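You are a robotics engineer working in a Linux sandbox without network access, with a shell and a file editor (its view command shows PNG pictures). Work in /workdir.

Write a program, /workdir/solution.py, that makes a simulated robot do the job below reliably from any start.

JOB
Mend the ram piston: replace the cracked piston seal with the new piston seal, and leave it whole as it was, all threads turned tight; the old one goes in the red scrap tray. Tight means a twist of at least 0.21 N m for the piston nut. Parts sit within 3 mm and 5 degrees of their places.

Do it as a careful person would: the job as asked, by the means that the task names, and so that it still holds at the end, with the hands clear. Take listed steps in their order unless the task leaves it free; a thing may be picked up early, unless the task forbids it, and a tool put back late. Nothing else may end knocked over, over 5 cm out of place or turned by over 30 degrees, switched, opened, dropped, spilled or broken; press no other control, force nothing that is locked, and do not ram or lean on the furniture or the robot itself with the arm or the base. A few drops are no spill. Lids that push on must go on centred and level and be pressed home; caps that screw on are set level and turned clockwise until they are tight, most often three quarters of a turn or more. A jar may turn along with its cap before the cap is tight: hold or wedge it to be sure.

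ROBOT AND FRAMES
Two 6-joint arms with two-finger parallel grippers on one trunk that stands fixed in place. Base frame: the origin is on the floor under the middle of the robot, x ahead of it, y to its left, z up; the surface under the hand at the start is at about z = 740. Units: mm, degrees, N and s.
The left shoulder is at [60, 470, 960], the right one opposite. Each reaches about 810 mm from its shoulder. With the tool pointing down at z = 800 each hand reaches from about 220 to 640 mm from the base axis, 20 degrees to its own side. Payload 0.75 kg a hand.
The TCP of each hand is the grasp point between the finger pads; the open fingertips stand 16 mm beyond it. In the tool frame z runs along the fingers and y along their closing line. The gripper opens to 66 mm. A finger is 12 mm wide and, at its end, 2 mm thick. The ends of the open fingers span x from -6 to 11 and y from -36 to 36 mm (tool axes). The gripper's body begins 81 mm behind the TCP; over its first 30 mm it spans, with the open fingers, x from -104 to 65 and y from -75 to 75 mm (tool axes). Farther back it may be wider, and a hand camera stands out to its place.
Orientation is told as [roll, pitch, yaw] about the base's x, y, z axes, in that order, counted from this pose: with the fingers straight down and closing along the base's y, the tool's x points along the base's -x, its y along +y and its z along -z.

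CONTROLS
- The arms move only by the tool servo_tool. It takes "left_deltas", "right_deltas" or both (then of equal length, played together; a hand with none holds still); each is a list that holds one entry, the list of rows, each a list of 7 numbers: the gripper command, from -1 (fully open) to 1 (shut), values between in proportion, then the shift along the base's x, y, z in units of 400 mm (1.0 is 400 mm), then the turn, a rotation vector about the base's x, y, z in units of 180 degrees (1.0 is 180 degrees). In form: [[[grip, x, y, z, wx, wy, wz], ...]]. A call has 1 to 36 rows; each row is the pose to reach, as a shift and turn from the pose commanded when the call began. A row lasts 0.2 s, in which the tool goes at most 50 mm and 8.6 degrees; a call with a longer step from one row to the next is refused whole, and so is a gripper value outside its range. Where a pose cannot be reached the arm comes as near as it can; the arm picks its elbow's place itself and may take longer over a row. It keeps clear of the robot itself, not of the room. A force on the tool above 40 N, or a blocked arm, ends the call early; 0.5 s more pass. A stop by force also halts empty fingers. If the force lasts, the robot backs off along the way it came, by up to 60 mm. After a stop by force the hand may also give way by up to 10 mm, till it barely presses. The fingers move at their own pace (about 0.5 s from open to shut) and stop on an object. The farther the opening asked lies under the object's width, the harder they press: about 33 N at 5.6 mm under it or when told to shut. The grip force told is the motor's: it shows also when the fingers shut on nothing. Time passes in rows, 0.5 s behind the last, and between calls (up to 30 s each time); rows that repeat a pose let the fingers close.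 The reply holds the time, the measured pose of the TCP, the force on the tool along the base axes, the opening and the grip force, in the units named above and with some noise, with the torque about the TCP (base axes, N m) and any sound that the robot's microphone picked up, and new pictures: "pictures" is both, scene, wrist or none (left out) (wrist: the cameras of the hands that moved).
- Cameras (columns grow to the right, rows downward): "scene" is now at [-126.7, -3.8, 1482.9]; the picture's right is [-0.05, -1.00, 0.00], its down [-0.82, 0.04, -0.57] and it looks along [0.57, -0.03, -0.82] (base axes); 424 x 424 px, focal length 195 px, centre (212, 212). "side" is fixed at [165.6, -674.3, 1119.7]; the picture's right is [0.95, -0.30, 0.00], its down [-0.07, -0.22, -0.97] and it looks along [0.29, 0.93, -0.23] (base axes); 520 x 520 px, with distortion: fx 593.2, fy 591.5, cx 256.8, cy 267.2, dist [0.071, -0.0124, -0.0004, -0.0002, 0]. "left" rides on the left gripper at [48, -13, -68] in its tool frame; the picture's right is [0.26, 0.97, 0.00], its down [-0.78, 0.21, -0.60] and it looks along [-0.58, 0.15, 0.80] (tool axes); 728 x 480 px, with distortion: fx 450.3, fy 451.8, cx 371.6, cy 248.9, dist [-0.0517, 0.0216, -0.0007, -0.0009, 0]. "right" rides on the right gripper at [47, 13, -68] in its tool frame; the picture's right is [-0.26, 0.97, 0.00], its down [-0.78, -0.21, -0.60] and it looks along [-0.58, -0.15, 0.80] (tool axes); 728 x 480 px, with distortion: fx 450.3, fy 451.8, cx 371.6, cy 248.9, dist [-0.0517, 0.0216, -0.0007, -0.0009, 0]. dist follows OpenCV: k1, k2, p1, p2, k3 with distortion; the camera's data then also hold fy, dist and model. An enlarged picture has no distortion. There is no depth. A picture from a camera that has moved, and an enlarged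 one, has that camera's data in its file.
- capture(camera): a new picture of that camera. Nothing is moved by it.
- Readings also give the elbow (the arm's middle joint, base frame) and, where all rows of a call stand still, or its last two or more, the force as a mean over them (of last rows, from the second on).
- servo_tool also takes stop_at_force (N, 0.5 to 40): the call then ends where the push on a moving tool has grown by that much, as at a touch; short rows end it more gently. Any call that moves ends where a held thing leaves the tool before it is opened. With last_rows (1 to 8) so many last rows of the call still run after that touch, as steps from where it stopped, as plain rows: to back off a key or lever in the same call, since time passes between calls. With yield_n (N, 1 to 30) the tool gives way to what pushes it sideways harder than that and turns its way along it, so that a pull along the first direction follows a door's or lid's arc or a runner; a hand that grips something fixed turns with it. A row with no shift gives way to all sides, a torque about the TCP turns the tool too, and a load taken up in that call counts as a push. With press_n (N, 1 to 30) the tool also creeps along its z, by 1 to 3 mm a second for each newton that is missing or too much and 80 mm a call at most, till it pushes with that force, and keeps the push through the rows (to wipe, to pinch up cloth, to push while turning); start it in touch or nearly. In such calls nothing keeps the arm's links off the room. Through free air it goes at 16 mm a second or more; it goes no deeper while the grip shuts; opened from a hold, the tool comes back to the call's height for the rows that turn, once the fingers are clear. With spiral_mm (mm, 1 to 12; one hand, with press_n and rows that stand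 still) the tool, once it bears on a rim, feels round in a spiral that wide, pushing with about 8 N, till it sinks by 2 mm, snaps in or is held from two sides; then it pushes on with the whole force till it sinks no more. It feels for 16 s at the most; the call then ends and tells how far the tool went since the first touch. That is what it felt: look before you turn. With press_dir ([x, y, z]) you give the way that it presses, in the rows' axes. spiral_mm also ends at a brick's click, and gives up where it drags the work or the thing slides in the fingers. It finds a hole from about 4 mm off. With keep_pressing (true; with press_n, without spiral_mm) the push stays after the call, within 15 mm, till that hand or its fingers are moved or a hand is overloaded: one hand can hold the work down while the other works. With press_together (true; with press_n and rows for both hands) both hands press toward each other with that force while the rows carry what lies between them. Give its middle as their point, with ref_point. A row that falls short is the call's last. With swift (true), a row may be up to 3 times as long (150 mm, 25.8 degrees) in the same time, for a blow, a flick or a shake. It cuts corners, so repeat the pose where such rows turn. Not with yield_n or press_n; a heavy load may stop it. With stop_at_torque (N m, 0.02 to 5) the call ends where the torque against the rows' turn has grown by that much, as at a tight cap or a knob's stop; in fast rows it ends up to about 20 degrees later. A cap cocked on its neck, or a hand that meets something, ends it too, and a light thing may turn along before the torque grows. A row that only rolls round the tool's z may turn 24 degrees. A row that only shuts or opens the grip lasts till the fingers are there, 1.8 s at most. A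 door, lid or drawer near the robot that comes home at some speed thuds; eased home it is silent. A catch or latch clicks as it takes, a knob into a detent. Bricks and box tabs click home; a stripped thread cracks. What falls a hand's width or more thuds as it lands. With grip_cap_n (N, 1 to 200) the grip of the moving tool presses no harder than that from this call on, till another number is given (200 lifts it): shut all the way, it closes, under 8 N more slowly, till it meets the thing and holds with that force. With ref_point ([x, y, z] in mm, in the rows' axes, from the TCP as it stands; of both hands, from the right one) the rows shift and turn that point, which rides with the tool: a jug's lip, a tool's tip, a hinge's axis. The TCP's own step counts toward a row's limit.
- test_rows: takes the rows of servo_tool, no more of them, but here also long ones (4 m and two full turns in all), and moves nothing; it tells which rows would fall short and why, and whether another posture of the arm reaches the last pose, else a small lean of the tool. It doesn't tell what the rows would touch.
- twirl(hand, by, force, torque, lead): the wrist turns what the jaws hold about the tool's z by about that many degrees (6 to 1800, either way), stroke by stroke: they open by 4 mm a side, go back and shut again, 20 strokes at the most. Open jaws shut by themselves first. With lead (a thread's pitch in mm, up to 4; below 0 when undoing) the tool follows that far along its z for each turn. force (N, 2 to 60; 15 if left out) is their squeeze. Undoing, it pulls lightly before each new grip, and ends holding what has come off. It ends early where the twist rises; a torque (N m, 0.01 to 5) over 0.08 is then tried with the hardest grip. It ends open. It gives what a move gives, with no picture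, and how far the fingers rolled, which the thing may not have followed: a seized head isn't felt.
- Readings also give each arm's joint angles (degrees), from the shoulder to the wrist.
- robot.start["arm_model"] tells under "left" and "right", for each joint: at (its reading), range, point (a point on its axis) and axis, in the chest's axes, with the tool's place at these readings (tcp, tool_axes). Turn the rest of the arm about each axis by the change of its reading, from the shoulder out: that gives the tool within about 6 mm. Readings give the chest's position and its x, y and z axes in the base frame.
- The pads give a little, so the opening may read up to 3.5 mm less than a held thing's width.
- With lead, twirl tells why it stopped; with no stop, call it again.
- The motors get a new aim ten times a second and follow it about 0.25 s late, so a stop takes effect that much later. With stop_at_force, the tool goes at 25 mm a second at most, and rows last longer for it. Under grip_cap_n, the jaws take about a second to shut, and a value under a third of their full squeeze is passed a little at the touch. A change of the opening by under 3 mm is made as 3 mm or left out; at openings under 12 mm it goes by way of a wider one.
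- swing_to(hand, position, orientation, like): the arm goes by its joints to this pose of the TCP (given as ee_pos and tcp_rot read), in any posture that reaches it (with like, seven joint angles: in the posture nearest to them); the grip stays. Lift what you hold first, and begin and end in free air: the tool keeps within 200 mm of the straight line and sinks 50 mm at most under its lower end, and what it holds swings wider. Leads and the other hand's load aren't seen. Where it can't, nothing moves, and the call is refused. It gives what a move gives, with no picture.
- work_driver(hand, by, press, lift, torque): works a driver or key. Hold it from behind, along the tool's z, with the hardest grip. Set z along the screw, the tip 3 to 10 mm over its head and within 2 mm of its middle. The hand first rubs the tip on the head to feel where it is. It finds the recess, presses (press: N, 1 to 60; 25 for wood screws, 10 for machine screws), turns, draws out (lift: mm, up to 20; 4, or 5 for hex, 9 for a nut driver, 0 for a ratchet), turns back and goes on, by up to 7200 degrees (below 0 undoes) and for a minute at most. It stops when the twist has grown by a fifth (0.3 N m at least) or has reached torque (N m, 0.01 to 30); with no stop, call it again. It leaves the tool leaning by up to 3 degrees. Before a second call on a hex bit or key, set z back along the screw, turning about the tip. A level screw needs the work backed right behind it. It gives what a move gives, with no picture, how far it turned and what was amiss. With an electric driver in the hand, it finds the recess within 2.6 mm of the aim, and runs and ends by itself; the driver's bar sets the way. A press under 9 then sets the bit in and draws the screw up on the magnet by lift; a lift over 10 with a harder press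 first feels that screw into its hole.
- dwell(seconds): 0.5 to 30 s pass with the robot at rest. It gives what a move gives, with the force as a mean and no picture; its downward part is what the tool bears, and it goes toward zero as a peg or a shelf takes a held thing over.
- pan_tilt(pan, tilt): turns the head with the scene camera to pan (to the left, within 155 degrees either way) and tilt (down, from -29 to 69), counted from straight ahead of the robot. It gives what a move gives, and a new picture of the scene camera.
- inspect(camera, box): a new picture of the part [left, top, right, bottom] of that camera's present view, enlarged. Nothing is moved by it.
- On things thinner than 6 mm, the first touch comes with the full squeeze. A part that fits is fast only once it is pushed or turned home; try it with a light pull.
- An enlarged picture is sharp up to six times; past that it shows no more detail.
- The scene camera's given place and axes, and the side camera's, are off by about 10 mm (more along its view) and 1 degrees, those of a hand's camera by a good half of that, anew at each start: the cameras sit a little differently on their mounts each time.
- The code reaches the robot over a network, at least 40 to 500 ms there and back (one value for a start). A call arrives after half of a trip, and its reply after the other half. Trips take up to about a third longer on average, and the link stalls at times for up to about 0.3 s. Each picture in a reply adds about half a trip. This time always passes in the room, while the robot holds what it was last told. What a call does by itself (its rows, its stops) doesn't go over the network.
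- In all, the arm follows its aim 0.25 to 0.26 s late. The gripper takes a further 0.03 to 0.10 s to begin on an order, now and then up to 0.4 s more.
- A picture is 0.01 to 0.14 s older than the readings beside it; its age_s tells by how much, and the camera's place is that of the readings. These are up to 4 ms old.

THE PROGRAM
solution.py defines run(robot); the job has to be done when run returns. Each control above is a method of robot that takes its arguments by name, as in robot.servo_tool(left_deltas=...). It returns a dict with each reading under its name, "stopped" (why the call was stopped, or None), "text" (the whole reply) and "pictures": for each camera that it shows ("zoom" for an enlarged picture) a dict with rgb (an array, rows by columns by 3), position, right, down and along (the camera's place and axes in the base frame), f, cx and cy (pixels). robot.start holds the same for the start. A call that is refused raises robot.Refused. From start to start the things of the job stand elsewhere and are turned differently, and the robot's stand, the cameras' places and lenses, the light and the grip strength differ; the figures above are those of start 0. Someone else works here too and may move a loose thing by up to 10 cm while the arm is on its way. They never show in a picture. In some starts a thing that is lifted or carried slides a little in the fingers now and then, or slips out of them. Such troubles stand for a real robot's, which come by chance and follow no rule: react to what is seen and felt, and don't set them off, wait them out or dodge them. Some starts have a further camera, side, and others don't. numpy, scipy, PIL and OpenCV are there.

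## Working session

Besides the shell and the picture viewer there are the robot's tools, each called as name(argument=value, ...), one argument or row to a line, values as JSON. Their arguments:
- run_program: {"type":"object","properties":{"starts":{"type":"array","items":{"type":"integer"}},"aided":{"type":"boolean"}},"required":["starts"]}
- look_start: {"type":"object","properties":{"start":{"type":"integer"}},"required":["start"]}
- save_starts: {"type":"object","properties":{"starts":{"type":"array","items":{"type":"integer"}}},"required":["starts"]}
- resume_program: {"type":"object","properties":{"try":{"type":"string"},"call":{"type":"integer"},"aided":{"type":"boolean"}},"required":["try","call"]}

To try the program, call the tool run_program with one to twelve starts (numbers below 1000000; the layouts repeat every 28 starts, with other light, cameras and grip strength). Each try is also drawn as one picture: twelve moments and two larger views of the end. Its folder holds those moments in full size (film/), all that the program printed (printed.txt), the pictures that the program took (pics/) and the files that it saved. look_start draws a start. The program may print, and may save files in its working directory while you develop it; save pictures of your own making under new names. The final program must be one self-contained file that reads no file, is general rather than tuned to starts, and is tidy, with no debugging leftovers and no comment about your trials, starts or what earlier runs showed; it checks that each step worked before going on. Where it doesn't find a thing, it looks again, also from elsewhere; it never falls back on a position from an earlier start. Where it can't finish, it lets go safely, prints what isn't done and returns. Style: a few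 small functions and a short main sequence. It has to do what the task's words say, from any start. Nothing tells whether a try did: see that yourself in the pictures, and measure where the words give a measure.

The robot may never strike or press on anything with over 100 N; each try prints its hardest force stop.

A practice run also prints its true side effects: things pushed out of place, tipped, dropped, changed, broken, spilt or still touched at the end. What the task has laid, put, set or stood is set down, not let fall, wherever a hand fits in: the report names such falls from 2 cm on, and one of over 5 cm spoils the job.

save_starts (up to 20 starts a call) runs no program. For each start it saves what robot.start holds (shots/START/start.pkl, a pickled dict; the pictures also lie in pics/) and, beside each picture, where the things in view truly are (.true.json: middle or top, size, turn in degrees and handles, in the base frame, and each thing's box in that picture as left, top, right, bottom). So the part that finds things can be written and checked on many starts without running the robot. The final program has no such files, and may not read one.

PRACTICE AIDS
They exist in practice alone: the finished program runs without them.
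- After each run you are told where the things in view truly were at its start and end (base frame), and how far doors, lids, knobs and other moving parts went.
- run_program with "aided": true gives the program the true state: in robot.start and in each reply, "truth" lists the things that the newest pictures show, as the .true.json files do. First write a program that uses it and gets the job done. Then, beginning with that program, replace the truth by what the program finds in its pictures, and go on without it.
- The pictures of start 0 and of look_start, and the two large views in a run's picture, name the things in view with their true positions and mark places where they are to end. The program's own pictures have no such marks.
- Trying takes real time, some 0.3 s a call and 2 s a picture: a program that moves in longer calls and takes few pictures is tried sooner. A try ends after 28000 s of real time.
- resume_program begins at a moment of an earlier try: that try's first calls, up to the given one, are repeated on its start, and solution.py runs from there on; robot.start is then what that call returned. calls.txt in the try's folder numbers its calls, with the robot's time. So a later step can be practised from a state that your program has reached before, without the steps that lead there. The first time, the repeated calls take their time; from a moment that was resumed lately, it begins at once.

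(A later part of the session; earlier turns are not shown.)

```bash
cd /workdir && cat src/c_vision.py
```

```text
# ---------------------------------------------------------------- pictures

MAT_POINTS = grid(np.arange(240, 660, 4), np.arange(-300, 640, 4), [TABLE_HEIGHT])


class View:
    """A picture, with the pose of its camera and the part of it that nothing in the hand covers."""

    def __init__(self, picture, pose=None):
        self.rgb = picture['rgb']
        self.size = np.array(self.rgb.shape[1::-1])
        axes = np.array([picture['right'], picture['down'], picture['along']]).T
        self.pose = frame(turn(turn_of(axes)), picture['position']) if pose is None else pose
        self.focal = np.array([picture['f'], picture.get('fy', picture['f'])])
        self.centre = np.array([picture['cx'], picture['cy']]) - 0.5
        self.dist = np.array(picture.get('dist', np.zeros(5)), float)
        r, g, b = np.log(cv2.GaussianBlur(self.rgb.astype(np.float32), (0, 0), 0.7) + 14).transpose(2, 0, 1)
        self.tones = np.dstack([(r + g + b) / 3, 2 * (r - g), 2 * (b - g)])
        self.free = np.ones(self.rgb.shape[:2], np.float32)

    def project(self, points):
        """Pixels of points that are given in the camera's axes."""
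        x, y = np.moveaxis(points[..., :2] / np.maximum(points[..., 2:], 1), -1, 0)
        k1, k2, p1, p2, k3 = self.dist
        r = np.minimum(x * x + y * y, 2)
        gain = 1 + r * (k1 + r * (k2 + r * k3))
        return np.stack([x * gain + 2 * p1 * x * y + p2 * (r + 2 * x * x),
                         y * gain + 2 * p2 * x * y + p1 * (r + 2 * y * y)], -1) * self.focal + self.centre

    def pixels(self, points):
        return self.project(put(inv(self.pose), points))

    def sample(self, image, pixels):
        """Values of an image at an array (m, n, 2) of pixels; zero outside it."""
        return cv2.remap(image, pixels.astype(np.float32), None, cv2.INTER_LINEAR)

    def sees(self, pixels):
        inside = ((pixels > 3) & (pixels < self.size - 4)).all(-1)
        return inside & (self.sample(self.free, pixels[None])[0] > 0.5)

    def cover(self, points):
        """Leaves out the part of the picture that lies behind these points."""
        hull = cv2.convexHull(self.pixels(points).clip(-3000, 3000).astype(np.int32))
        cv2.fillConvexPoly(self.free, hull, 0)
        cv2.polylines(self.free, [hull], True, 0, 7)

    def likeness(self, tone):
        """For each pixel, from 0 to 1, how much it looks like the tone."""
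        tones = self.tones[::4, ::4].reshape(-1, 3)
        green = tones[(tones[:, 1] < -0.08) & (tones[:, 2] < -0.12) & (tones[:, 1:].sum(1) < -0.45)]
        mat = np.median(green if len(green) else tones, 0)
        spread = 0.13 + 0.27 * norm(tone[1:])
        return np.exp(-np.square((self.tones - mat - tone) / [0.55, spread, spread]).sum(2)).astype(np.float32)

    def search(self, marks, places):
        """The place at which the marks match the picture best, and how well they do, from 0 to 1."""
        score = np.ones(len(places))
        for tone, points in marks:
            pixels = self.pixels(places[:, None] + points)
            free = self.sample(self.free, pixels)
            score *= (self.sample(self.likeness(tone), pixels) * free).sum(1) / free.sum(1).clip(len(points) / 2)
        return places[score.argmax()], score.max() ** (1 / len(marks))

    def find_edges(self, points, tangents, reach):
        """For model edge points in camera axes: the nearby picture edges, their normals and weights."""
        at = self.project(points)
        along = unit(self.project(points + 0.2 * tangents) - at)
        normal = along[:, ::-1] * [-1, 1]
        s = np.arange(-reach - 1.5, reach + 1.6, 0.5)
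        line = at[:, None] + s[:, None] * normal[:, None]
        tones = sum(self.sample(self.tones, (line + k * along[:, None]).clip(0, self.size - 1.01))
                    for k in (-1.5, 0, 1.5)) / 3
        step, s = norm(tones[:, 4:] - tones[:, :-4], axis=2), s[3:-3]
        before, mid, after = step[:, :-2], step[:, 1:-1], step[:, 2:]
        score = ((mid >= before) & (mid > after)) * mid / (mid + 0.25) * np.exp(-(s / reach) ** 2)
        best = np.arange(len(at)), score.argmax(1)
        fine = 0.25 * (before - after)[best] / np.minimum((before + after - 2 * mid)[best], -1e-6)
        weight = (score[best] > 0) * np.clip((mid[best] - 0.04) / 0.15, 0, 1)
        return at + (s[best[1]] + fine.clip(-0.5, 0.5))[:, None] * normal, normal, weight


def fit(sights, prior, spread, start=None):
    """Refines the pose of a thing on the edges in its pictures.

    sights holds pairs of a view and a function that gives the thing's edges as seen from an eye point.
    spread is how far the pose may be off the prior, along and about the thing's axes.
    Returns the share of edge points that were found in place, and the pose.
    """
    pose, stiffness = prior if start is None else start, np.diag(1 / np.square(spread))
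    for reach in (14, 10, 8, 6, 4, 3, 2, 2):
        misses, slopes, weights = [], [], []
        for view, seen_from in sights:
            to_camera = inv(view.pose) @ pose
            edges = seen_from(inv(to_camera)[:3, 3])
            if len(edges):
                edges = edges[view.sees(view.project(put(to_camera, edges[:, :3])))]
            if len(edges) < 20:
                return 0.0, pose
            at, normal, weight = view.find_edges(put(to_camera, edges[:, :3]), edges[:, 3:] @ to_camera[:3, :3].T, reach)
            miss, *nudged = [((view.project(put(to_camera @ twist(x), edges[:, :3])) - at) * normal).sum(1)
                             for x in np.r_[np.zeros((1, 6)), np.eye(6) / 100]]
            misses.append(miss), slopes.append((nudged - miss).T * 100), weights.append(weight)
        miss, slope, weight = map(np.concatenate, (misses, slopes, weights))
        x, off = np.zeros(6), difference(np.eye(4), inv(prior) @ pose)
        for _ in range(12):
            trust = slope.T * weight / (1 + ((miss + slope @ x) * 4 / reach) ** 2) / max(reach, 3)
            x = -np.linalg.solve(trust @ slope + stiffness, trust @ miss + stiffness @ off)
        pose = pose @ twist(x)
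    return float(np.mean((np.abs(miss + slope @ x) < 1) & (weight > 0.2))), pose


def best_fit(view, thing, guesses, spread):
    """The best of the fits that begin at these poses; a very good one ends the search."""
    best, edges = (0.0, guesses[0]), thing.edges()
    for guess in guesses:
        best = max(best, fit([(view, edges)], guess, spread), key=lambda result: result[0])
        if best[0] > 0.8:
            break
    return best
```

```bash
cd /workdir && cat src/d_hand.py src/e_bench.py
```

```text
# ---------------------------------------------------------------- the arms

PAD_MIDDLE = 3.5


def block(*spans):
    return grid(*(np.linspace(low, high, int((high - low) / 18) + 2) for low, high in spans))


# Points on the gripper's body, in the tool frame: rail, motor, bracket and camera.
GRIPPER = np.vstack([block((-35, 30), (-75, 75), (-107, -68)), block((-30, 30), (-30, 30), (-230, -100)),
                     block((-104, -30), (-25, 25), (-170, -108)), block((42, 74), (-30, 30), (-110, -62))])


def finger(side, width, lengths):
    """Points on the edges of one finger, at these lengths from its tip."""
    return np.array([[x + dx * up, side * (width / 2 + y + dy * up), 16 - up] for up in lengths
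                     for x, y, dx, dy in ((8.8, 0, 0.21, 0.1), (8.8, 2.5, 0.21, 0.41), (-0.9, 0, -0.36, 0.1))])


def finger_edges(width):
    """The outline of both fingers as their camera sees it: points, tangents and outward directions."""
    up, across = np.linspace(2, 50, 24)[:, None], np.linspace(0.15, 0.85, 8)[:, None]
    near, far = np.array([0.211, 0.41, -1]), np.array([-0.358, 0.099, -1])
    lines = [([8.76, 2.44, 16] + 0.7 * up * near, near, [1, 1, 0]), ([-0.91, 0, 16] + up * far, far, [-1, -1, 0]),
             ([-0.91, 0, 16] + across * [9.67, 0, 0], [1, 0, 0], [0, -1, 1])]
    one = np.vstack([np.c_[p + [0, width / 2, 0], np.tile(np.r_[t, o], (len(p), 1))] for p, t, o in lines])
    return np.r_[one, one * np.tile([1, -1, 1], 3)]


def grasp(yaw, lean, tip):
    """The tool's pose from the foot of a ring, with the fingertips on its diameter and that far above its foot.

    The fingers lean out of the vertical and point toward the heading yaw.
    """
    slope = frame(turn([0, -lean, 0]) @ DOWN)
    return spin(yaw) @ shift(z=tip + 5.3 * np.sin(np.radians(lean))) @ slope @ shift(-PAD_MIDDLE, 0, -16)


class Hand(Thing):
    """One arm. Its pose is that of the TCP, with the tilt error of the readings taken out."""

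    JOINTS = [0, 1, 3, 4, 5, 6]
    DEAD_BAND = np.array([0.16, 0.58, 0.18, 0.0, 0.02, 0.03])
    COMPLIANCE = np.array([0.29, 0.3, 0.2, 0.8, 0.5, 2.0])

    def __init__(self, robot, readings, side):
        super().__init__(side)
        self.robot, self.readings = robot, readings
        model, chest = robot.start['arm_model'][side], np.array(robot.start['chest position'])
        self.zero, self.limits = np.array(model['at'])[self.JOINTS], np.array(model['range'])[self.JOINTS]
        self.points, self.axes = np.array(model['point'])[self.JOINTS] + chest, unit(np.array(model['axis'])[self.JOINTS])
        self.tool = frame(turn(turn_of(np.array(model['tool_axes']).T)), model['tcp'] + chest)
        self.error, self.grip = np.eye(3), -1.0
        self.command = self.joints(frame(DOWN, self.value('ee_pos')))
        self.sag = self.command - self.angles()
        self.mount = inv(self.read_pose()) @ View(robot.start['pictures'][side]).pose

    def value(self, name):
        return self.readings[f'{self.name}_{name}']

    def angles(self):
        return np.array(self.value('joint angles'))[self.JOINTS]

    def read_pose(self):
        R = Rotation.from_euler('xyz', self.value('tcp_rot'), degrees=True).as_matrix()
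        return frame(R @ DOWN, self.value('ee_pos'))

    def bearing(self, pose):
        return heading(pose[:3, 3] - self.points[1])

    def error_at(self, pose):
        """The rotation from the read to the true orientation; it turns along with the arm's plane."""
        plane = turn([0, 0, self.bearing(pose)])
        return plane @ self.error @ plane.T

    @property
    def pose(self):
        T = self.read_pose()
        return frame(self.error_at(T) @ T[:3, :3], T[:3, 3])

    def level(self, seen):
        """Corrects the tilt error by the seen pose of an upright thing, and returns that thing's true pose."""
        before, across = self.pose, np.cross(seen[:3, 2], [0, 0, 1])
        plane = turn([0, 0, self.bearing(before)])
        self.error = plane.T @ turn(unit(across) * tilt_of(seen)) @ plane @ self.error
        return self.pose @ inv(before) @ seen

    def forward(self, q):
        """The pose that these joint angles read as, and its Jacobian."""
        T, axes = np.eye(4), []
        for R, axis, point in zip(turn(self.axes * (q - self.zero)[:, None]), self.axes, self.points):
            axes.append((T[:3, :3] @ axis, put(T, point)))
            T = T @ frame(R, point - R @ point)
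        T = T @ self.tool
        axis, point = np.array(axes).transpose(1, 0, 2)
        return T, np.c_[np.radians(np.cross(axis, T[:3, 3] - point)), axis].T

    def joints(self, target, q=None):
        q = self.angles() if q is None else q
        for _ in range(30):
            T, jacobian = self.forward(q)
            miss = difference(T, target)
            if np.abs(miss).max() < 0.005:
                break
            step = np.linalg.lstsq(jacobian, miss, rcond=1e-4)[0]
            q = q + step / max(1, np.abs(step).max() / 10)
        return q

    def reaches(self, target):
        q, margin = self.joints(target), np.array([5, 2, 12, 5, 5, 5])
        inside = (q > self.limits[:, 0] + margin) & (q < self.limits[:, 1] - margin)
        return inside.all() and norm(difference(self.forward(q)[0], target)) < 0.1

    def hull(self, width=66):
        """Points on the gripper and on what it holds, in the tool frame."""
        fingers = [finger(side, width, (0, 10, 20, 35, 50, 65)) for side in (1, -1)]
        return np.vstack([GRIPPER, *fingers, *(put(part.place, corners(part.shape())[::4]) for part in self.load)])

    def play(self, steps, **options):
        """Plays rows that are given as changes of the commanded joint angles."""
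        start = self.forward(self.command)[0]
        rows = [[self.grip, *difference(start, self.forward(self.command + step)[0]) / np.repeat([400, 180], 3)]
                for step in steps]
        reply = self.robot.servo_tool(**{f'{self.name}_deltas': [np.array(rows).tolist()]}, **options)
        self.readings.update(reply)
        stop = reply['stopped'] or ('the pose is out of reach' if 'out of reach' in reply['text'] else '')
        self.command = self.angles() + self.sag if stop or 'press_n' in options else self.command + steps[-1]
        if 'left the tool' in stop or (stop and not {'press_n', 'stop_at_torque'} & set(options)):
            raise Mishap(stop)
        return reply

    def wait(self, rows=1, **options):
        return self.play([np.zeros(6)] * rows, **options)

    def move(self, target, pace=36, extra=0.0):
        """A straight move. Each joint is led by its dead band on the way and is relaxed at the end."""
        start, end = self.read_pose(), frame(self.error_at(target).T @ target[:3, :3], target[:3, 3])
        way = difference(start, end)
        n = int(np.clip(np.ceil(max(norm(way[:3]) / pace, norm(way[3:]) / 6)), 1, 33))
        path = [self.joints(start)]
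        for share in np.arange(1, n + 1) / n:
            path.append(self.joints(between(start, end, share), path[-1]))
        path = np.array(path) - path[0]
        path[:, 3:5] *= np.where(np.abs(path[:, 3:5]).max(0) < 0.4, 0.6, 1)
        path[1:] += extra
        led = path[1:] + self.DEAD_BAND * np.clip(np.diff(path, axis=0) * n ** 0.5 / 0.06, -1, 1)
        self.play([*led, led[-1], led[-1], path[-1]])

    def settle(self, target, tolerance=0.7, pace=12):
        """Moves in free air until the readings are within the tolerance of the target."""
        for _ in range(8):
            miss = difference(self.pose, target)
            if max(norm(miss[:2]), abs(miss[2]) * 0.7, norm(miss[3:])) < tolerance:
                break
            self.move(target, pace)
        self.sag = self.command - self.angles()

    def push(self, rise, limit, step=12, rock=0):
        """Moves up or down by rise, in steps, against a force up to the limit. Returns the way that is left.

        Where a step falls short, the command is reshaped so that the soft joints make a vertical force of it,
        and the last joint rocks by that many degrees to free a ring that has cocked.
        """
        goal, idle, way, short = self.pose[2, 3] + rise, self.value('ft_force')[2], np.sign(rise), 0.0
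        for _ in range(int(abs(rise) / step + limit)):
            left, spare = way * (goal - self.pose[2, 3]), limit - way * (idle - self.value('ft_force')[2])
            if left < 0.5 or spare < 0:
                break
            jacobian = self.forward(self.angles())[1]
            forcing, moving = self.COMPLIANCE * jacobian[2], np.linalg.solve(jacobian, np.eye(6)[2])
            target = shift(z=way * min(step, left + 1, max(spare / 1.5, 2))) @ self.pose
            self.move(target, max(2, step / 3), short * (forcing / (jacobian[2] @ forcing) - moving))
            if rock and way * (target[2, 3] - self.pose[2, 3]) > 1.5:
                self.play(np.outer([1, 1, -1, -1, 0], [0, 0, 0, 0, 0, rock]))
            short = target[2, 3] - self.pose[2, 3]
        return way * (goal - self.pose[2, 3])

    def relax(self):
        """Takes back what the command lies beyond a touch."""
        self.play(np.outer([0.5, 1, 1], self.angles() + self.sag - self.command))

    def roll_room(self, way):
        """How far the last joint can still turn counter-clockwise (way 1) or clockwise, as seen from above."""
        return self.limits[5, 1] - 4 - way * np.sign(self.forward(self.command)[1][5, 5]) * self.command[5]

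    def roll(self, angle, pace=18, **options):
        """Turns the last joint alone, counter-clockwise as seen from above. Tells whether it was stopped."""
        calls = int(abs(angle) / 172) + 1
        n, change = int(abs(angle) / calls / pace) + 1, angle / calls * np.sign(self.forward(self.command)[1][5, 5])
        rows = np.outer(np.arange(1, n + 1) / n, [0, 0, 0, 0, 0, change])
        return any(self.play(rows, **options)['stopped'] for _ in range(calls))

    def unwind(self):
        self.roll((self.roll_room(1) - self.roll_room(-1)) / 2)

    def jaws(self, width):
        grip = float(np.clip(1 - width / 33, -1, 1))
        if grip != self.grip:
            self.grip = grip
            self.wait(3)

    def look(self):
        view = View(self.wait(pictures='wrist')['pictures'][self.name], self.pose @ self.mount)
        for side in (1, -1):
            view.cover(put(self.pose, finger(side, self.value('width'), (0, 20, 40, 55))))
        return view

    def find_mount(self):
        """Finds the camera's true place on the gripper from the fingers in its pictures."""
        sights = []
        for width in (46, 66):
            self.jaws(width)
            view, edges = self.look(), finger_edges(self.value('width'))
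            view.pose, view.free[:] = np.eye(4), 1
            sights.append((view, lambda eye, edges=edges: edges[:, :6]))
        tool, shifts = inv(self.mount), grid(range(-14, 15), range(-14, 15), range(-18, 19, 2))
        shade = cv2.GaussianBlur(view.tones[..., 0].clip(3.9, 4.7), (0, 0), 1)
        outer, inner = (view.sample(shade, view.project(put(tool, edges[:, :3] + k * edges[:, 6:]) + shifts[:, None]))
                        for k in (0.8, -0.8))
        best = shifts[((outer - inner) * (outer * inner > 0)).sum(1).argmax()]
        quality, tool = fit(sights, tool, [6, 6, 6, 0.5, 0.5, 0.5], shift(*best) @ tool)
        if quality > 0.5:
            self.mount = inv(tool)
        return quality > 0.5


# ---------------------------------------------------------------- finding things and getting about

class Bench:
    """The table with the things of the job, as far as they are known, and the two hands."""

    def __init__(self, robot):
        readings = dict(robot.start)
        self.robot, self.left, self.right = robot, Hand(robot, readings, 'left'), Hand(robot, readings, 'right')
        self.table, self.ram, self.tray, self.piston = Thing('table'), make_ram(), make_tray(), make_piston()
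        self.old_seal = ring('cracked seal', BLACK, 25.5, 12, HUB_BORE, 113.5)
        self.new_seal = ring('new seal', BLUE, 25.5, 12, HUB_BORE, 113.5)
        self.nut = ring('piston nut', BRASS, 17.2, 14, ROD_BORE, 168, sides=6)
        self.stack = [ring('back-up ring', WHITE, 24.5, 7, HUB_BORE, 125.5),
                      ring('guide ring', ORANGE, 25, 10, HUB_BORE, 132.5),
                      ring('end plate', STEEL, 24, 12, ROD_BORE, 142.5),
                      ring('thrust washer', BLACK, 18, 8, ROD_BORE, 154.5), self.nut]
        for part in [self.piston, *self.stack]:
            part.put_on(self.ram, shift(z=NUT_HOME if part is self.nut else part.seat))
        self.old_seal.put_on(self.piston, shift(z=self.old_seal.seat))
        self.head, self.head_error, self.floor = None, np.eye(4), TABLE_HEIGHT

    def on_mat(self, point):
        return shift(point[0], point[1], self.floor)

    def overview(self):
        """An enlarged picture of the mat from the head."""
        self.head = self.head or View(self.robot.pan_tilt(pan=15, tilt=52)['pictures']['scene'])
        pixels = self.head.pixels(MAT_POINTS).clip(0, self.head.size - 1)
        box = [int(v) for v in (*pixels.min(0), *pixels.max(0))]
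        view = View(self.robot.inspect(camera='scene', box=box)['pictures']['zoom'])
        view.pose = self.head_error @ view.pose
        return view

    def views(self):
        """Pictures of the mat: from the head, and from the left hand at one place after another."""
        yield self.overview()
        for x, y in ((420, 250), (400, 480), (400, 60), (300, 300), (500, 380)):
            self.travel(self.left, frame(DOWN, (x, y, TABLE_HEIGHT + 260)))
            yield self.overview()
            yield self.left.look()

    def find(self, thing):
        """Searches the whole mat for a thing."""
        places = MAT_POINTS + [0, 0, self.floor - TABLE_HEIGHT]
        for other in self.table.load:
            if other is not thing:
                places = places[norm(places[:, :2] - other.pose[:2, 3], axis=1) > 40]
        for view in self.views():
            place, score = view.search(thing.marks, places)
            if score > 0.4:
                return thing.put_on(self.table, shift(*place))
        raise Unfinished(f'the {thing.name} was not found')

    def recognise(self, view, thing):
        """Measures a thing in a close view. Returns its pose, or None if it is not there."""
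        base, guesses = thing.base, [thing.pose]
        if base is self.table:
            near = put(shift(*thing.pose[:3, 3]), grid(range(-44, 45, 2), range(-44, 45, 2), [0]))
            place, score = view.search(thing.marks, near)
            guesses = [frame(thing.pose[:3, :3], place)] * int(score > 0.25)
        elif base in (self.ram, self.piston):
            lowest = NUT_HOME if thing is self.nut else thing.seat - base.seat
            top = base.solids[-1][2]
            guesses += [base.pose @ shift(z=z) for z in np.arange(lowest, top + 3, 4)]
        else:
            guesses += [thing.pose @ shift(x, 0, z) for x, _, z in grid((0, -4, 4), [0], (0, -4, 4))[1:]]
        turns = {4: range(0, 180, 15), 6: (0, 20, 40)}.get(len(thing.solids[0][0]), [0])
        guesses = [guess @ spin(angle) for guess in guesses for angle in turns]
        if not guesses:
            return None
        quality, pose = best_fit(view, thing, guesses, [8, 8, 6, 2.5, 2.5, 8])
        if base in (self.ram, self.piston) and (inv(base.pose) @ pose)[2, 3] < lowest - 3:
            return None
        return pose if quality > 0.5 else None

    def room(self, hull, pose):
        solids = self.table.shape()
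        return gap(put(pose, hull), solids) if solids else np.inf

    def travel(self, hand, target):
        """Moves up as far as the way over the things on the table needs, across, and down to the target."""
        start, hull = hand.pose, hand.hull(hand.value('width'))
        lowest = min(put(frame(T[:3, :3]), hull)[:, 2].min() for T in (start, target))
        for z in self.floor - lowest + np.arange(25, 215, 12):
            ends = [shift(z=max(0, z - T[2, 3])) @ T for T in (start, target)]
            if all(self.room(hull, between(*ends, share)) > 12 for share in np.linspace(0, 1, 20)):
                break
        if ends[0][2, 3] > start[2, 3] + 3:
            hand.move(ends[0], 20)
        hand.move(ends[1])
        hand.settle(target, 3, 20)

    def choose_grip(self, hand, thing, pose, tip, leans=(0, 12, 24, 34), width=66):
        """The most natural hand pose at a thing that the arm reaches with room to spare."""
        yaws = np.arange(-90, 91, 15.0)
        if thing is self.nut:
            yaws = (heading(pose[:3, 0]) + 30) % 60 - 30 + np.arange(-60, 61, 60)
        back = max(self.ram.pose[0, 3] + 95, pose[0, 3] + 35)
        solids, hull = self.table.shape(without=thing), hand.hull(width)[:len(GRIPPER) + 36]
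        options = []
        for yaw, lean in grid(yaws, leans):
            grip = shift(*pose[:3, 3]) @ grasp(yaw, lean, tip)
            points = put(grip, hull)
            room = min(gap(points, solids), (back + (points[:, 2] - self.floor) / 2 - points[:, 0]).min())
            options.append((abs(yaw) / 30 + lean / 8 + max(0, 14 - room) * 1.5, len(options), grip))
        for _, _, grip in sorted(options):
            if hand.reaches(grip) and hand.reaches(shift(z=50) @ grip):
                return grip
        raise Unfinished(f'the {thing.name} is out of reach')

    def grip_at(self, hand, part):
        if part.base is self.table:
            return self.choose_grip(hand, part, part.pose, part.tip)
        yaw = (heading(part.pose[:3, 0]) + 30) % 60 - 30 if part is self.nut else 0
        return shift(*part.pose[:3, 3]) @ grasp(yaw, 0, part.tip)

    def locate(self, hand, part):
        """Brings the open hand over a part and measures it from there; it is searched for if it has gone."""
        for _ in range(6):
            expected = part.pose
            self.travel(hand, shift(z=35) @ self.grip_at(hand, part))
            pose = self.recognise(hand.look(), part)
            if pose is None:
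                self.withdraw(hand)
                self.find(part)
                continue
            if part.base is self.ram and part is not self.nut and abs(pose[2, 3] - self.ram.pose[2, 3] - part.seat) < 2.5:
                pose[2, 3] = self.ram.pose[2, 3] + part.seat
            part.put_on(part.base, upright(pose))
            if norm(difference(expected, pose)[:3]) < 15:
                return
        raise Unfinished(f'the {part.name} could not be made out')

    def withdraw(self, hand):
        """Takes a hand to where it is clear of the work and hides nothing from the head."""
        self.travel(hand, frame(DOWN, (400, 330 if hand is self.left else -270, TABLE_HEIGHT + 280)))

    def free_place(self, hand, wish, places, footprint):
        """The place nearest to the wish where the mat is bare under the footprint and the hand has room."""
        view, solids = self.overview(), self.table.shape()
        bare = view.sample(view.likeness(MAT), view.pixels(places[:, None] + footprint)) > 0.2
        cost = norm(places[:, :2] - wish[:2], axis=1) + 3000 * (1 - bare.mean(1))
        for thing in self.table.load:
            cost += 20 * (80 - norm(places[:, :2] - thing.pose[:2, 3], axis=1)).clip(0)
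        for place in places[cost.argsort()]:
            grip = self.on_mat(place) @ grasp(0, 0, 2)
            if gap(put(grip, hand.hull()[:len(GRIPPER) + 36]), solids) > 16 and hand.reaches(shift(z=70) @ grip):
                return self.on_mat(place)
        raise Unfinished('there is no free place on the mat')
```

```bash
cd /workdir && cat src/f_job.py
```

```text
# ---------------------------------------------------------------- handling parts

def holds(hand, part):
    return hand.grip > 0.9 and abs(hand.value('width') - part.width + 0.5) < 3


def close_on(hand, part):
    hand.jaws(0)
    if not holds(hand, part):
        raise Mishap('the jaws missed it')
    part.put_on(hand, part.pose)


def let_go(hand, part, base, width=66):
    hand.relax()
    part.put_on(base, upright(part.pose))
    hand.jaws(width)


def held_at(part, pose):
    """The hand's pose, facing ahead, that has the held part upright at the place of pose."""
    grip = inv(part.place)
    return shift(*pose[:3, 3]) @ spin(90 - heading(grip[:3, 1])) @ grip


def take(bench, hand, part):
    """Picks a part up from the mat, or draws it off the rod."""
    bench.locate(hand, part)
    on_rod = part.base is bench.ram
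    if on_rod and part is bench.nut:
        unscrew(bench, hand, part)
    else:
        hand.settle(bench.grip_at(hand, part), 1.0)
        close_on(hand, part)
    rise = ROD_TOP + 10 - part.height_over(bench.ram) if on_rod else 20
    if hand.push(rise, 25, step=24, rock=5 * on_rod) > 5 or not holds(hand, part):
        raise Mishap('it did not come up')


def recover(bench, hand, part):
    """After a mishap: keeps a part that is held in free air, else lets go and notes where it has most likely got to."""
    if part.base is not hand:
        return hand.jaws(66)
    post = next((post for post in (bench.piston, bench.ram) if post is not part and post.base is bench.table
                 and norm(post.pose[:2, 3] - part.pose[:2, 3]) < 15), None)
    if holds(hand, part):
        hand.relax()
        if post is None or part.height_over(post) > post.solids[-1][2]:
            return
        hand.push(part.seat - post.seat - part.height_over(post), 8, rock=5)
    let_go(hand, part, post or bench.table)
    part.put_on(part.base, post.pose @ shift(z=part.seat - post.seat) if post else bench.on_mat(part.pose[:3, 3]))


def persist(bench, hand, part, step):
    """Does a step with a part, beginning again after each mishap."""
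    for attempt in range(8):
        try:
            if attempt:
                recover(bench, hand, part)
            return step(bench, hand, part)
        except Mishap as mishap:
            print(f'{part.name}: {mishap}; trying again')
    raise Unfinished(f'the {part.name} could not be moved')


def bring(bench, part, deliver):
    """Takes a part with the left hand and delivers it."""
    def step(bench, hand, part):
        if part.base is not hand:
            take(bench, hand, part)
        deliver(bench, hand, part)

    persist(bench, bench.left, part, step)


def held_over(part, place, height):
    """The hand's pose that has the held part this high over a place, as level as a lean of 25 degrees makes it."""
    grip = between(frame(DOWN), held_at(part, np.eye(4)), 25 / max(25, tilt_of(part.place)))
    points = put(grip @ part.place, corners(part.solids))
    return shift(*(place[:3, 3] - [*points[:, :2].mean(0), points[:, 2].min() - height])) @ grip


def set_down(bench, hand, part, place):
    bench.travel(hand, held_over(part, place, 14))
    hand.push(-30, 7, step=14)
    let_go(hand, part, bench.table)
    part.put_on(bench.table, bench.on_mat(part.pose[:3, 3]) @ spin(heading(part.pose[:3, 0])))


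def lay_aside(bench, hand, part):
    """Lays a part on the mat near the ram, leaving room for the work with both hands."""
    places = grid(range(290, 501, 10), range(-280, 571, 10), [bench.floor])
    footprint = grid(range(-24, 41, 8), range(-56, 57, 8), [0])
    set_down(bench, hand, part, bench.free_place(hand, bench.ram.pose[:3, 3], places[~in_the_way(places)], footprint))


# ---------------------------------------------------------------- the nut

def grip_nut(bench, hand, nut, way):
    """Takes the nut on the rod by the flats that leave most room to turn it counter-clockwise (way 1) or clockwise."""
    hand.jaws(50)
    room, askew = hand.roll_room(-way), heading(nut.pose[:3, 0]) - heading(hand.pose[:3, 0])
    hand.roll(-way * (room - (room + way * askew) % 60))
    yaw = heading(nut.pose[:3, 0]) + 60 * round((heading(-hand.pose[:3, 0]) - heading(nut.pose[:3, 0])) / 60)
    centre = shift(*bench.ram.pose[:2, 3], nut.pose[2, 3])
    nut.put_on(bench.ram, centre @ spin(yaw))
    hand.settle(centre @ grasp(yaw, 0, nut.tip) @ shift(PAD_MIDDLE), 1.0)
    close_on(hand, nut)


def unscrew(bench, hand, nut):
    """Turns the nut, stroke by stroke, till a light pull lifts it."""
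    for _ in range(12):
        grip_nut(bench, hand, nut, 1)
        hand.roll(hand.roll_room(1) - 6)
        if hand.push(10, 8) < 5:
            return
        let_go(hand, nut, bench.ram, 50)
    raise Unfinished('the piston nut does not come off')


def turn_until(hand, torque, idle):
    """One clockwise stroke, in small steps where the twist rises. Tells whether the twist has reached the torque."""
    slow_steps, width = 0, hand.value('width')
    while hand.roll_room(-1) > 3:
        if slow_steps:
            slow_steps -= 1
            hand.roll(-3)
        elif hand.roll(-min(hand.roll_room(-1), 120), 10, stop_at_torque=0.2):
            slow_steps = 5
        twist_now = hand.value('torque')[2] - idle
        if twist_now > torque or (twist_now > 0.6 * torque and hand.value('width') > width + 0.9):
            return True
        if twist_now > 0.2:
            slow_steps = 3
    return False


def screw_on(bench, hand, nut):
    """Sets the nut on the rod, turns it tight and checks that it has come down on the washer."""
    mount(bench, hand, nut)
    hand.roll(-20)
    idle = hand.value('torque')[2]
    for _ in range(10):
        grip_nut(bench, hand, nut, -1)
        hand.push(-4, 4)
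        tight = turn_until(hand, NUT_TORQUE, idle)
        let_go(hand, nut, bench.ram, 50)
        if tight:
            break
    hand.jaws(66)
    hand.unwind()
    bench.locate(hand, nut)
    if not tight or nut.base is not bench.ram or nut.height_over(bench.ram) > NUT_HOME + 2.5:
        raise Mishap('it has not come down tight')


# ---------------------------------------------------------------- the cracked seal

STANDS = grid(range(300, 341, 10), range(-30, 61, 10))


def in_the_way(places):
    """Which places the two hands need when they work on the standing piston."""
    return (places[..., 0] < 430) & (places[..., 1] < 215)


def stand_between_hands(bench, hand, part):
    footprint = grid(range(-24, 41, 8), range(-128, 129, 8), [0])
    set_down(bench, hand, part, bench.free_place(hand, np.array([310, 20]), at_height(STANDS, bench.floor), footprint))


def sight_from_side(bench, hand, yaw):
    """Measures the standing piston from the side, where its orange ring gives the line of sight."""
    piston, view = bench.piston, hand.look()
    across = put(shift(*piston.pose[:3, 3]) @ spin(yaw), grid([0], range(-50, 51), range(-36, 37)))
    place, _ = view.search([(ORANGE, put(spin(yaw), band(25, z, 75))) for z in (13.5, 20.5)], across)
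    ray = unit(place + [0, 0, 17] - view.pose[:3, 3])
    guesses = [piston.pose] + [frame(piston.pose[:3, :3], place + depth * ray) for depth in (0, 10, -10, 20, -20, 30, -30)]
    quality, pose = best_fit(view, piston, guesses, [8, 8, 8, 4, 4, 4])
    if quality < 0.4:
        raise Mishap('the piston is not in sight')
    piston.put_on(bench.table, upright(hand.level(pose)))
    view.pose = hand.pose @ hand.mount
    return view


def reach_in(bench, hand, yaw, lean, part, tip, past):
    """Brings a leaning hand from the side to a part of the standing piston, looking at it on the way."""
    piston, seal = bench.piston, bench.old_seal

    def target(back):
        lift = part.height_over(piston) + back * 0.35
        return shift(*piston.pose[:3, 3]) @ spin(yaw) @ shift(past - back, 0, lift) @ grasp(0, lean, tip)

    bench.travel(hand, target(80))
    for back in (80, 30, 6):
        hand.settle(target(back), 1.2 + back / 20)
        view = sight_from_side(bench, hand, yaw)
        if back == 30:
            pose = bench.recognise(view, seal)
            if pose is not None:
                seal.put_on(piston, piston.pose @ shift(z=max(pose[2, 3] - piston.pose[2, 3], seal.seat - piston.seat)))
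    hand.settle(target(0), 1.0)


def back_out(hand):
    if tilt_of(hand.pose) > 30:
        hand.move(shift(*-70 * unit(hand.pose[:2, 2]), 30) @ hand.pose, 20)


def draw_seal(bench):
    """The left hand holds the piston down by its foot while the right one rocks the seal off the hub."""
    left, right, piston, seal = bench.left, bench.right, bench.piston, bench.old_seal
    stood, error = piston.pose, left.error
    try:
        reach_in(bench, left, -90, 45, piston, 3, 0)
        left.jaws(0)
        if abs(left.value('width') - 48.5) > 3:
            raise Mishap('the piston is not held')
        left.push(-10, 22, 5)
        piston.put_on(bench.table, stood)
        reach_in(bench, right, 90, 53, seal, 1, 2.5)
        close_on(right, seal)
        if right.push(piston.solids[-1][2] + 10 - seal.height_over(piston), 32, 5, rock=5) > 3 or not holds(right, seal):
            raise Mishap('it did not come off')
    except Mishap:
        recover(bench, right, seal)
        raise
    finally:
        back_out(right)
        left.relax()
        left.jaws(66)
        back_out(left)
        left.error = error
        piston.put_on(bench.table, stood)
        bench.withdraw(left)
        right.move(frame(DOWN, right.pose[:3, 3]))


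def look_into_tray(bench, hand):
    """Measures the tray from above; it is searched for if it has gone. Returns the view."""
    tray = bench.tray
    for _ in range(4):
        expected = tray.pose
        bench.travel(hand, shift(*tray.pose[:3, 3]) @ frame(DOWN, (-55, 0, 165)))
        view = hand.look()
        for part in hand.load:
            view.cover(put(part.pose, corners(part.solids)))
        pose = bench.recognise(view, tray)
        if pose is None:
            bench.withdraw(hand)
            bench.find(tray)
            continue
        tray.put_on(bench.table, upright(hand.level(pose)))
        view.pose = hand.pose @ hand.mount
        if norm(difference(expected, tray.pose)[:3]) < 40:
            return view
    raise Unfinished('the scrap tray could not be made out')


def scrap(bench, hand, seal):
    """Gets the cracked seal from wherever it is into the tray."""
    piston, tray = bench.piston, bench.tray
    if seal.base is piston:
        bench.withdraw(hand)
        if piston.base is bench.table:
            bench.locate(bench.left, piston)
        if piston.base is not bench.table or norm(STANDS - piston.pose[:2, 3], axis=1).min() > 20:
            bring(bench, piston, stand_between_hands)
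        draw_seal(bench)
    elif seal.base is not hand:
        if lies_in_tray(bench, hand, seal):
            return
        take(bench, hand, seal)
    look_into_tray(bench, hand)
    hand.settle(held_over(seal, tray.pose, 45), 2, 20)
    if hand.push(-55, 8, 14) > 30:
        raise Mishap('it has not gone down into the tray')
    let_go(hand, seal, bench.table, 58)
    if not lies_in_tray(bench, hand, seal):
        raise Mishap('it is not in the tray')


def lies_in_tray(bench, hand, seal):
    view = look_into_tray(bench, hand)
    places = put(bench.tray.pose, grid(range(-40, 41, 2), range(-54, 55, 2), [4]))
    place, score = view.search([seal.marks[0], (RED, circle(32, 0))], places)
    if score > 0.3:
        seal.put_on(bench.tray, shift(*place))
    return score > 0.3


# ---------------------------------------------------------------- building the piston up

def take_aim(bench, hand, part):
    """Measures the held part and the ram under it in one picture. Tells whether the part sits straight in the hand."""
    ram = bench.ram
    bench.travel(hand, held_at(part, ram.pose @ shift(z=ROD_TOP + 18)))
    view = hand.look()
    pose = bench.recognise(view, part)
    if pose is None:
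        return False
    part.put_on(hand, pose)
    view.cover(put(pose, corners(part.shape())))
    quality, pose = best_fit(view, ram, [ram.pose], [6, 6, 4, 2, 2, 2])
    if quality > 0.5:
        ram.put_on(bench.table, upright(hand.level(pose)))
    return tilt_of(part.place) < 8


def thread(bench, hand, part):
    """Brings the held part's bore onto the rod or the hub, feeling for it if it bears on the rim."""
    ram, entry = bench.ram, ROD_TOP if part.bore == ROD_BORE else HUB_TOP
    hand.settle(held_at(part, ram.pose @ shift(z=entry + 4)))
    hand.push(-11, 12, 6, rock=5)
    if part.height_over(ram) > entry - 3:
        hand.relax()
        hand.wait(press_n=20, spiral_mm=4)
    if part.height_over(ram) > entry - 3:
        hand.move(shift(z=ROD_TOP + 15 - part.height_over(ram)) @ hand.pose, 12)
        raise Mishap('its bore has not found the way')


def press_home(bench, hand, seal):
    """Presses the seal down the hub with both fingertips on its face."""
    top = shift(*bench.ram.pose[:2, 3], seal.pose[2, 3] + 12)
    hand.settle(top @ grasp(0, 0, 8), 1.0)
    hand.jaws(40)
    hand.push(seal.seat - 14 - seal.height_over(bench.ram), 30)
    hand.relax()
    hand.move(shift(z=12) @ hand.pose, 12)
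    hand.jaws(66)


def mount(bench, hand, part):
    """Puts the held part on the rod, pushes it to its seat and checks that it sits there."""
    ram = bench.ram
    if tilt_of(part.place) > 8 or not take_aim(bench, hand, part):
        lay_aside(bench, hand, part)
        raise Mishap('it sat askew in the fingers')
    thread(bench, hand, part)
    hand.push(part.seat - 3 - part.height_over(ram), 22 if part is bench.new_seal else 12, rock=5)
    let_go(hand, part, ram)
    bench.locate(hand, part)
    for attempt in range(3 * (part is bench.new_seal)):
        if part.base is ram and (attempt == 0 or part.height_over(ram) > part.seat + 1.5):
            press_home(bench, hand, part)
            bench.locate(hand, part)
    if part.base is not ram or part.height_over(ram) > part.seat + 2.5:
        raise Mishap('it has not reached its seat')
    part.put_on(ram, ram.pose @ shift(z=part.seat) @ spin(heading(part.place[:3, 0])))


# ---------------------------------------------------------------- the job

def survey(bench):
    """Finds the ram, the tray and the new seal, and sets the left hand's camera and tilt right on the ram."""
    left, ram = bench.left, bench.ram
    bench.withdraw(bench.right)
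    bench.right.find_mount()
    bench.find(ram)
    from_head = ram.pose
    for step, (x, z) in enumerate(((-80, 260), (-50, 240), (-30, 225), (0, 215))):
        left.settle(shift(*ram.pose[:3, 3]) @ frame(DOWN, (x, 0, z)), 3, 36)
        if step == 0:
            left.find_mount()
        view = left.look()
        pose = bench.recognise(view, ram) if step == 0 else best_fit(view, ram, [ram.pose], [9, 9, 9, 4, 4, 4])[1]
        if pose is None:
            raise Unfinished('the ram could not be made out')
        ram.put_on(bench.table, upright(left.level(pose)))
    bench.floor = ram.pose[2, 3]
    bench.head_error = shift(*(ram.pose[:3, 3] - from_head[:3, 3]))
    for thing in (bench.tray, bench.new_seal):
        bench.find(thing)


def take_apart(bench):
    if in_the_way(bench.new_seal.pose[:3, 3]):
        bring(bench, bench.new_seal, lay_aside)
    for part in reversed(bench.stack):
        bring(bench, part, lay_aside)


def scrap_old_seal(bench):
    persist(bench, bench.right, bench.old_seal, scrap)
    bench.right.jaws(66)
    bench.withdraw(bench.right)


def build_up(bench):
    for part in [bench.piston, bench.new_seal, *bench.stack[:-1]]:
        bring(bench, part, mount)


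def tighten_nut(bench):
    bring(bench, bench.nut, screw_on)


def clear_hands(bench):
    """Sets down what a hand still holds, and takes both hands away from the work."""
    for hand in (bench.right, bench.left):
        try:
            for part in list(hand.load):
                recover(bench, hand, part)
            for part in list(hand.load):
                lay_aside(bench, hand, part)
            hand.jaws(66)
            bench.withdraw(hand)
        except (Mishap, Unfinished, bench.robot.Refused) as trouble:
            print(f'The {hand.name} hand is not clear: {trouble}')


def run(robot):
    bench = Bench(robot)
    steps = [survey, take_apart, scrap_old_seal, build_up, tighten_nut]
    try:
        while steps:
            steps[0](bench)
            steps.pop(0)
    except (Mishap, Unfinished, robot.Refused) as trouble:
        print(f'Stopped: {trouble}. Not done:', ', '.join(step.__name__.replace('_', ' ') for step in steps))
    clear_hands(bench)
```

```bash
cd /workdir && cat off.py util.py dev/dbg2.py dev/full.py dev/res.py mm.py; ls runs; ls runs/026_start0 runs/026_start0/pics runs/025_start0/pics
```

```text
import glob, pickle, util
exec(''.join(open(f).read() for f in sorted(glob.glob('/workdir/src/*.py')))); exec(open('/workdir/dev/dbg2.py').read())
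class Rb:
    start = {}
def records(run):
    f = open(run + '/fits.pkl', 'rb'); out = []
    try:
        while 1: out.append(pickle.load(f))
    except EOFError: return out
def view_of(log, rec):
    o = log[rec[0]][2]; pic = list(o['pictures'].values())[0]
    v = View(pic, rec[1]); v.free = rec[2].astype(np.float32); return v
import pickle
def load(run):
    f=open(run+'/log.pkl','rb'); out=[]
    try:
        while 1: out.append(pickle.load(f))
    except EOFError: pass
    return out[0] if len(out)==1 else out

import pickle as _pk, sys as _sys, time as _time
np.set_printoptions(precision=1, suppress=True, linewidth=200)
class Logged:
    def __init__(s, robot): s._r = robot; s.start = robot.start; s.Refused = robot.Refused; s.n = 0; s._f = open('log.pkl', 'wb'); _pk.dump(robot.start, s._f); s.last = robot.start; G['robot'] = s
    def __getattr__(s, name):
        def f(**k):
            o = getattr(s._r, name)(**k); s.n += 1; _pk.dump((name, k, o), s._f); s._f.flush(); s.last = o
            if 'truth' in o and o.get('pictures'): G['truth'] = o['truth']
            snd = [l for l in o['text'].split('\n') if 'sound' in l.lower() or 'heard' in l.lower()]
            if o['stopped'] or snd: print('   !! #%d' % s.n, o['stopped'], snd)
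            return o
        return f
G = {'k': 0, 'depth': 0, 'verbose': False}
def N(): return '#%d' % G['robot'].n if 'robot' in G else ''
def P(T): return '%s %s' % (T[:3, 3], turn_of(T[:3, :3]))
def show(h, tag=''):
    T = h.pose
    print('   ', N(), h.name[0], tag, T[:3, 3], turn_of(T[:3, :3] @ DOWN), 'F', h.value('ft_force'), 'Tz', h.value('torque')[2], 'w', h.value('width'))
def extra(o):
    print('   ', [l for l in o['text'].split('\n') if not l.startswith(('left_', 'right_', 'chest', 'head', 'time_s', 'left joints', 'right joints'))])
def truth(*names):
    print('      truth', [(t['name'][:9], t.get('centre'), t.get('tilt')) for t in G.get('truth', []) if any(n in t['name'] for n in names)])
def overlay(view, pose, edges, name):
    C = inv(view.pose) @ pose; E = edges(inv(C)[:3, 3]); uv = view.project(put(C, E[:, :3])); im = view.rgb.copy()
    for p in uv[view.sees(uv)]: cv2.circle(im, tuple((p * 16).astype(int)), 12, (255, 0, 255), -1, cv2.LINE_AA, 4)
    cv2.imwrite(name + '.jpg', im[..., ::-1], [cv2.IMWRITE_JPEG_QUALITY, 92])
_best_fit = best_fit
def best_fit(view, thing, guesses, spread):
    q, pose = _best_fit(view, thing, guesses, spread); G['k'] += 1
    print('   ', N(), 'fit', thing.name, 'on', thing.base.name, 'q %.2f' % q, P(pose), 'moved', difference(thing.pose, pose)[:3], 'tilt %.1f' % tilt_of(pose))
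    if 'robot' in G:
        overlay(view, pose, thing.edges(), 'ov%03d_%s' % (G['robot'].n, thing.name.replace(' ', '_')))
        _pk.dump((G['robot'].n, view.pose, view.free > 0, thing.name, thing.base.name, thing.pose, pose, q), open('fits.pkl', 'ab'))
    return q, pose
_search = View.search
def _s(self, marks, places):
    p, sc = _search(self, marks, places); print('   ', N(), 'search', p, '%.2f' % sc); return p, sc
View.search = _s
def _wrap_hand(name, always=True):
    f = getattr(Hand, name)
    def g(self, *a, **k):
        n0 = G['robot'].n if 'robot' in G else 0
        r = f(self, *a, **k)
        if 'robot' in G and G['robot'].n > n0 and (always or G['verbose']):
            tag = name + '(%d)' % (G['robot'].n - n0)
            if name == 'settle': tag += ' miss %s' % difference(self.pose, a[0])
            if name in ('push', 'roll', 'jaws'): tag += ' %.1f' % a[0]
            if name in ('push', 'find_mount'): tag += ' -> %.1f' % r
            show(self, tag)
        return r
    setattr(Hand, name, g)
for _n in ('settle', 'push', 'roll', 'jaws', 'find_mount'): _wrap_hand(_n)
for _n in ('move', 'relax'): _wrap_hand(_n, False)
def keep(name, bench):
    things = {}
    for k, t in list(vars(bench).items()) + [('stack%d' % i, t) for i, t in enumerate(bench.stack)]:
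        if isinstance(t, Thing):
            things[t.name] = dict(base=t.base.name if t.base else None, place=t.place, **({a: getattr(t, a) for a in ('error', 'grip', 'command', 'sag', 'mount')} if isinstance(t, Hand) else {}))
    _pk.dump((things, bench.head_error, bench.floor, getattr(bench, 'extra', None), dict(bench.left.readings, pictures=None)), open('%s.pkl' % name, 'wb')); print('KEEP', name, N(), 't', bench.left.readings['time_s'])
class _Start:
    def __init__(s, r, st): s._r = r; s.start = st
    def __getattr__(s, n): return getattr(s._r, n)
def thaw(robot, path, start):
    st = _pk.load(open('/workdir/shots/%d/start.pkl' % start, 'rb'))
    b = Bench(_Start(robot, st)); things, b.head_error, b.floor, b.extra, rd = _pk.load(open(path, 'rb'))
    b.left.readings.update(rd); b.left.readings.update({k: v for k, v in robot.start.items() if k != 'pictures'})
    by = {t.name: t for t in list(vars(b).values()) + b.stack if isinstance(t, Thing)}
    for t in by.values(): t.load = []
    for n, d in things.items():
        t = by[n]; t.base = by.get(d.pop('base')); vars(t).update(d)
        if t.base: t.base.load.append(t)
    return b

_run = run
def _trace(name):
    f = globals()[name]
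    def g(bench, *a, **k):
        what = ' '.join(getattr(x, 'name', '') for x in a if isinstance(x, Thing) and not isinstance(x, Hand))
        print('>>', N(), 't %.0f' % bench.left.readings['time_s'], name, what)
        if name in ('bring', 'scrap_old_seal', 'draw_seal', 'mount', 'look_into_tray'):
            keep('k%04d' % G['robot'].n, bench)
        try: return f(bench, *a, **k)
        finally:
            if name in ('mount', 'take_aim', 'screw_on', 'lies_in_tray') and a: truth(a[-1].name.split()[-1])
    g.__name__ = name
    globals()[name] = g
for _n in 'survey take_apart scrap_old_seal build_up tighten_nut clear_hands bring take recover lay_aside stand_between_hands unscrew screw_on draw_seal look_into_tray lies_in_tray take_aim thread press_home mount'.split(): _trace(_n)
def run(robot):
    t = _time.process_time(); _run(Logged(robot)); print('cpu', _time.process_time() - t)

def run(robot):
    robot = Logged(robot); b = thaw(robot, PATH, START)
    try: REST(b)
    finally: keep('end', b); clear_hands(b)
import sys,os
from PIL import Image,ImageDraw
out=sys.argv[1]; n=int(sys.argv[2]); sc=float(sys.argv[3]); fs=sys.argv[4:]
ims=[Image.open(f).convert('RGB') for f in fs]
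ims=[im.resize((int(im.width*sc),int(im.height*sc)),Image.LANCZOS) for im in ims]
w=max(i.width for i in ims); h=max(i.height for i in ims)
M=Image.new('RGB',(w*n,h*((len(ims)+n-1)//n)))
for i,im in enumerate(ims):
    ImageDraw.Draw(im).text((5,5),os.path.basename(fs[i]),fill=(255,255,0)); M.paste(im,((i%n)*w,(i//n)*h))
M.save(out)
002_start1
004_start0
005_start0
006_start0
007_start0
008_start0
009_start0
010_start0
011_start0
012_start0
013_start0
014_start0
015_start0
016_start0
017_start0
018_start0
019_start0
020_start0
021_start0
022_start0
023_start0
024_start0
025_start0
026_start0
runs/025_start0/pics:
337_right.json
337_right.png
341_scene.json
341_scene.png
342_zoom.json
342_zoom.png
345_right.json
345_right.png
348_zoom.json
348_zoom.png
351_right.json
351_right.png
354_zoom.json
354_zoom.png
357_right.json
357_right.png
361_zoom.json
361_zoom.png
363_zoom.json
363_zoom.png

runs/026_start0:
calls.txt
end.pkl
film
film.png
fits.pkl
k0003.pkl
k0036.pkl
log.pkl
ov006_scrap_tray.jpg
ov013_scrap_tray.jpg
ov019_scrap_tray.jpg
ov039_scrap_tray.jpg
ov041_scrap_tray.jpg
ov047_scrap_tray.jpg
ov053_scrap_tray.jpg
pics
printed.txt
solution.py

runs/026_start0/pics:
339_right.json
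339_right.png
342_scene.json
342_scene.png
343_zoom.json
343_zoom.png
346_right.json
346_right.png
349_zoom.json
349_zoom.png
352_right.json
352_right.png
373_right.json
373_right.png
375_right.json
375_right.png
378_zoom.json
378_zoom.png
382_right.json
382_right.png
385_zoom.json
385_zoom.png
388_right.json
388_right.png
391_zoom.json
391_zoom.png
```

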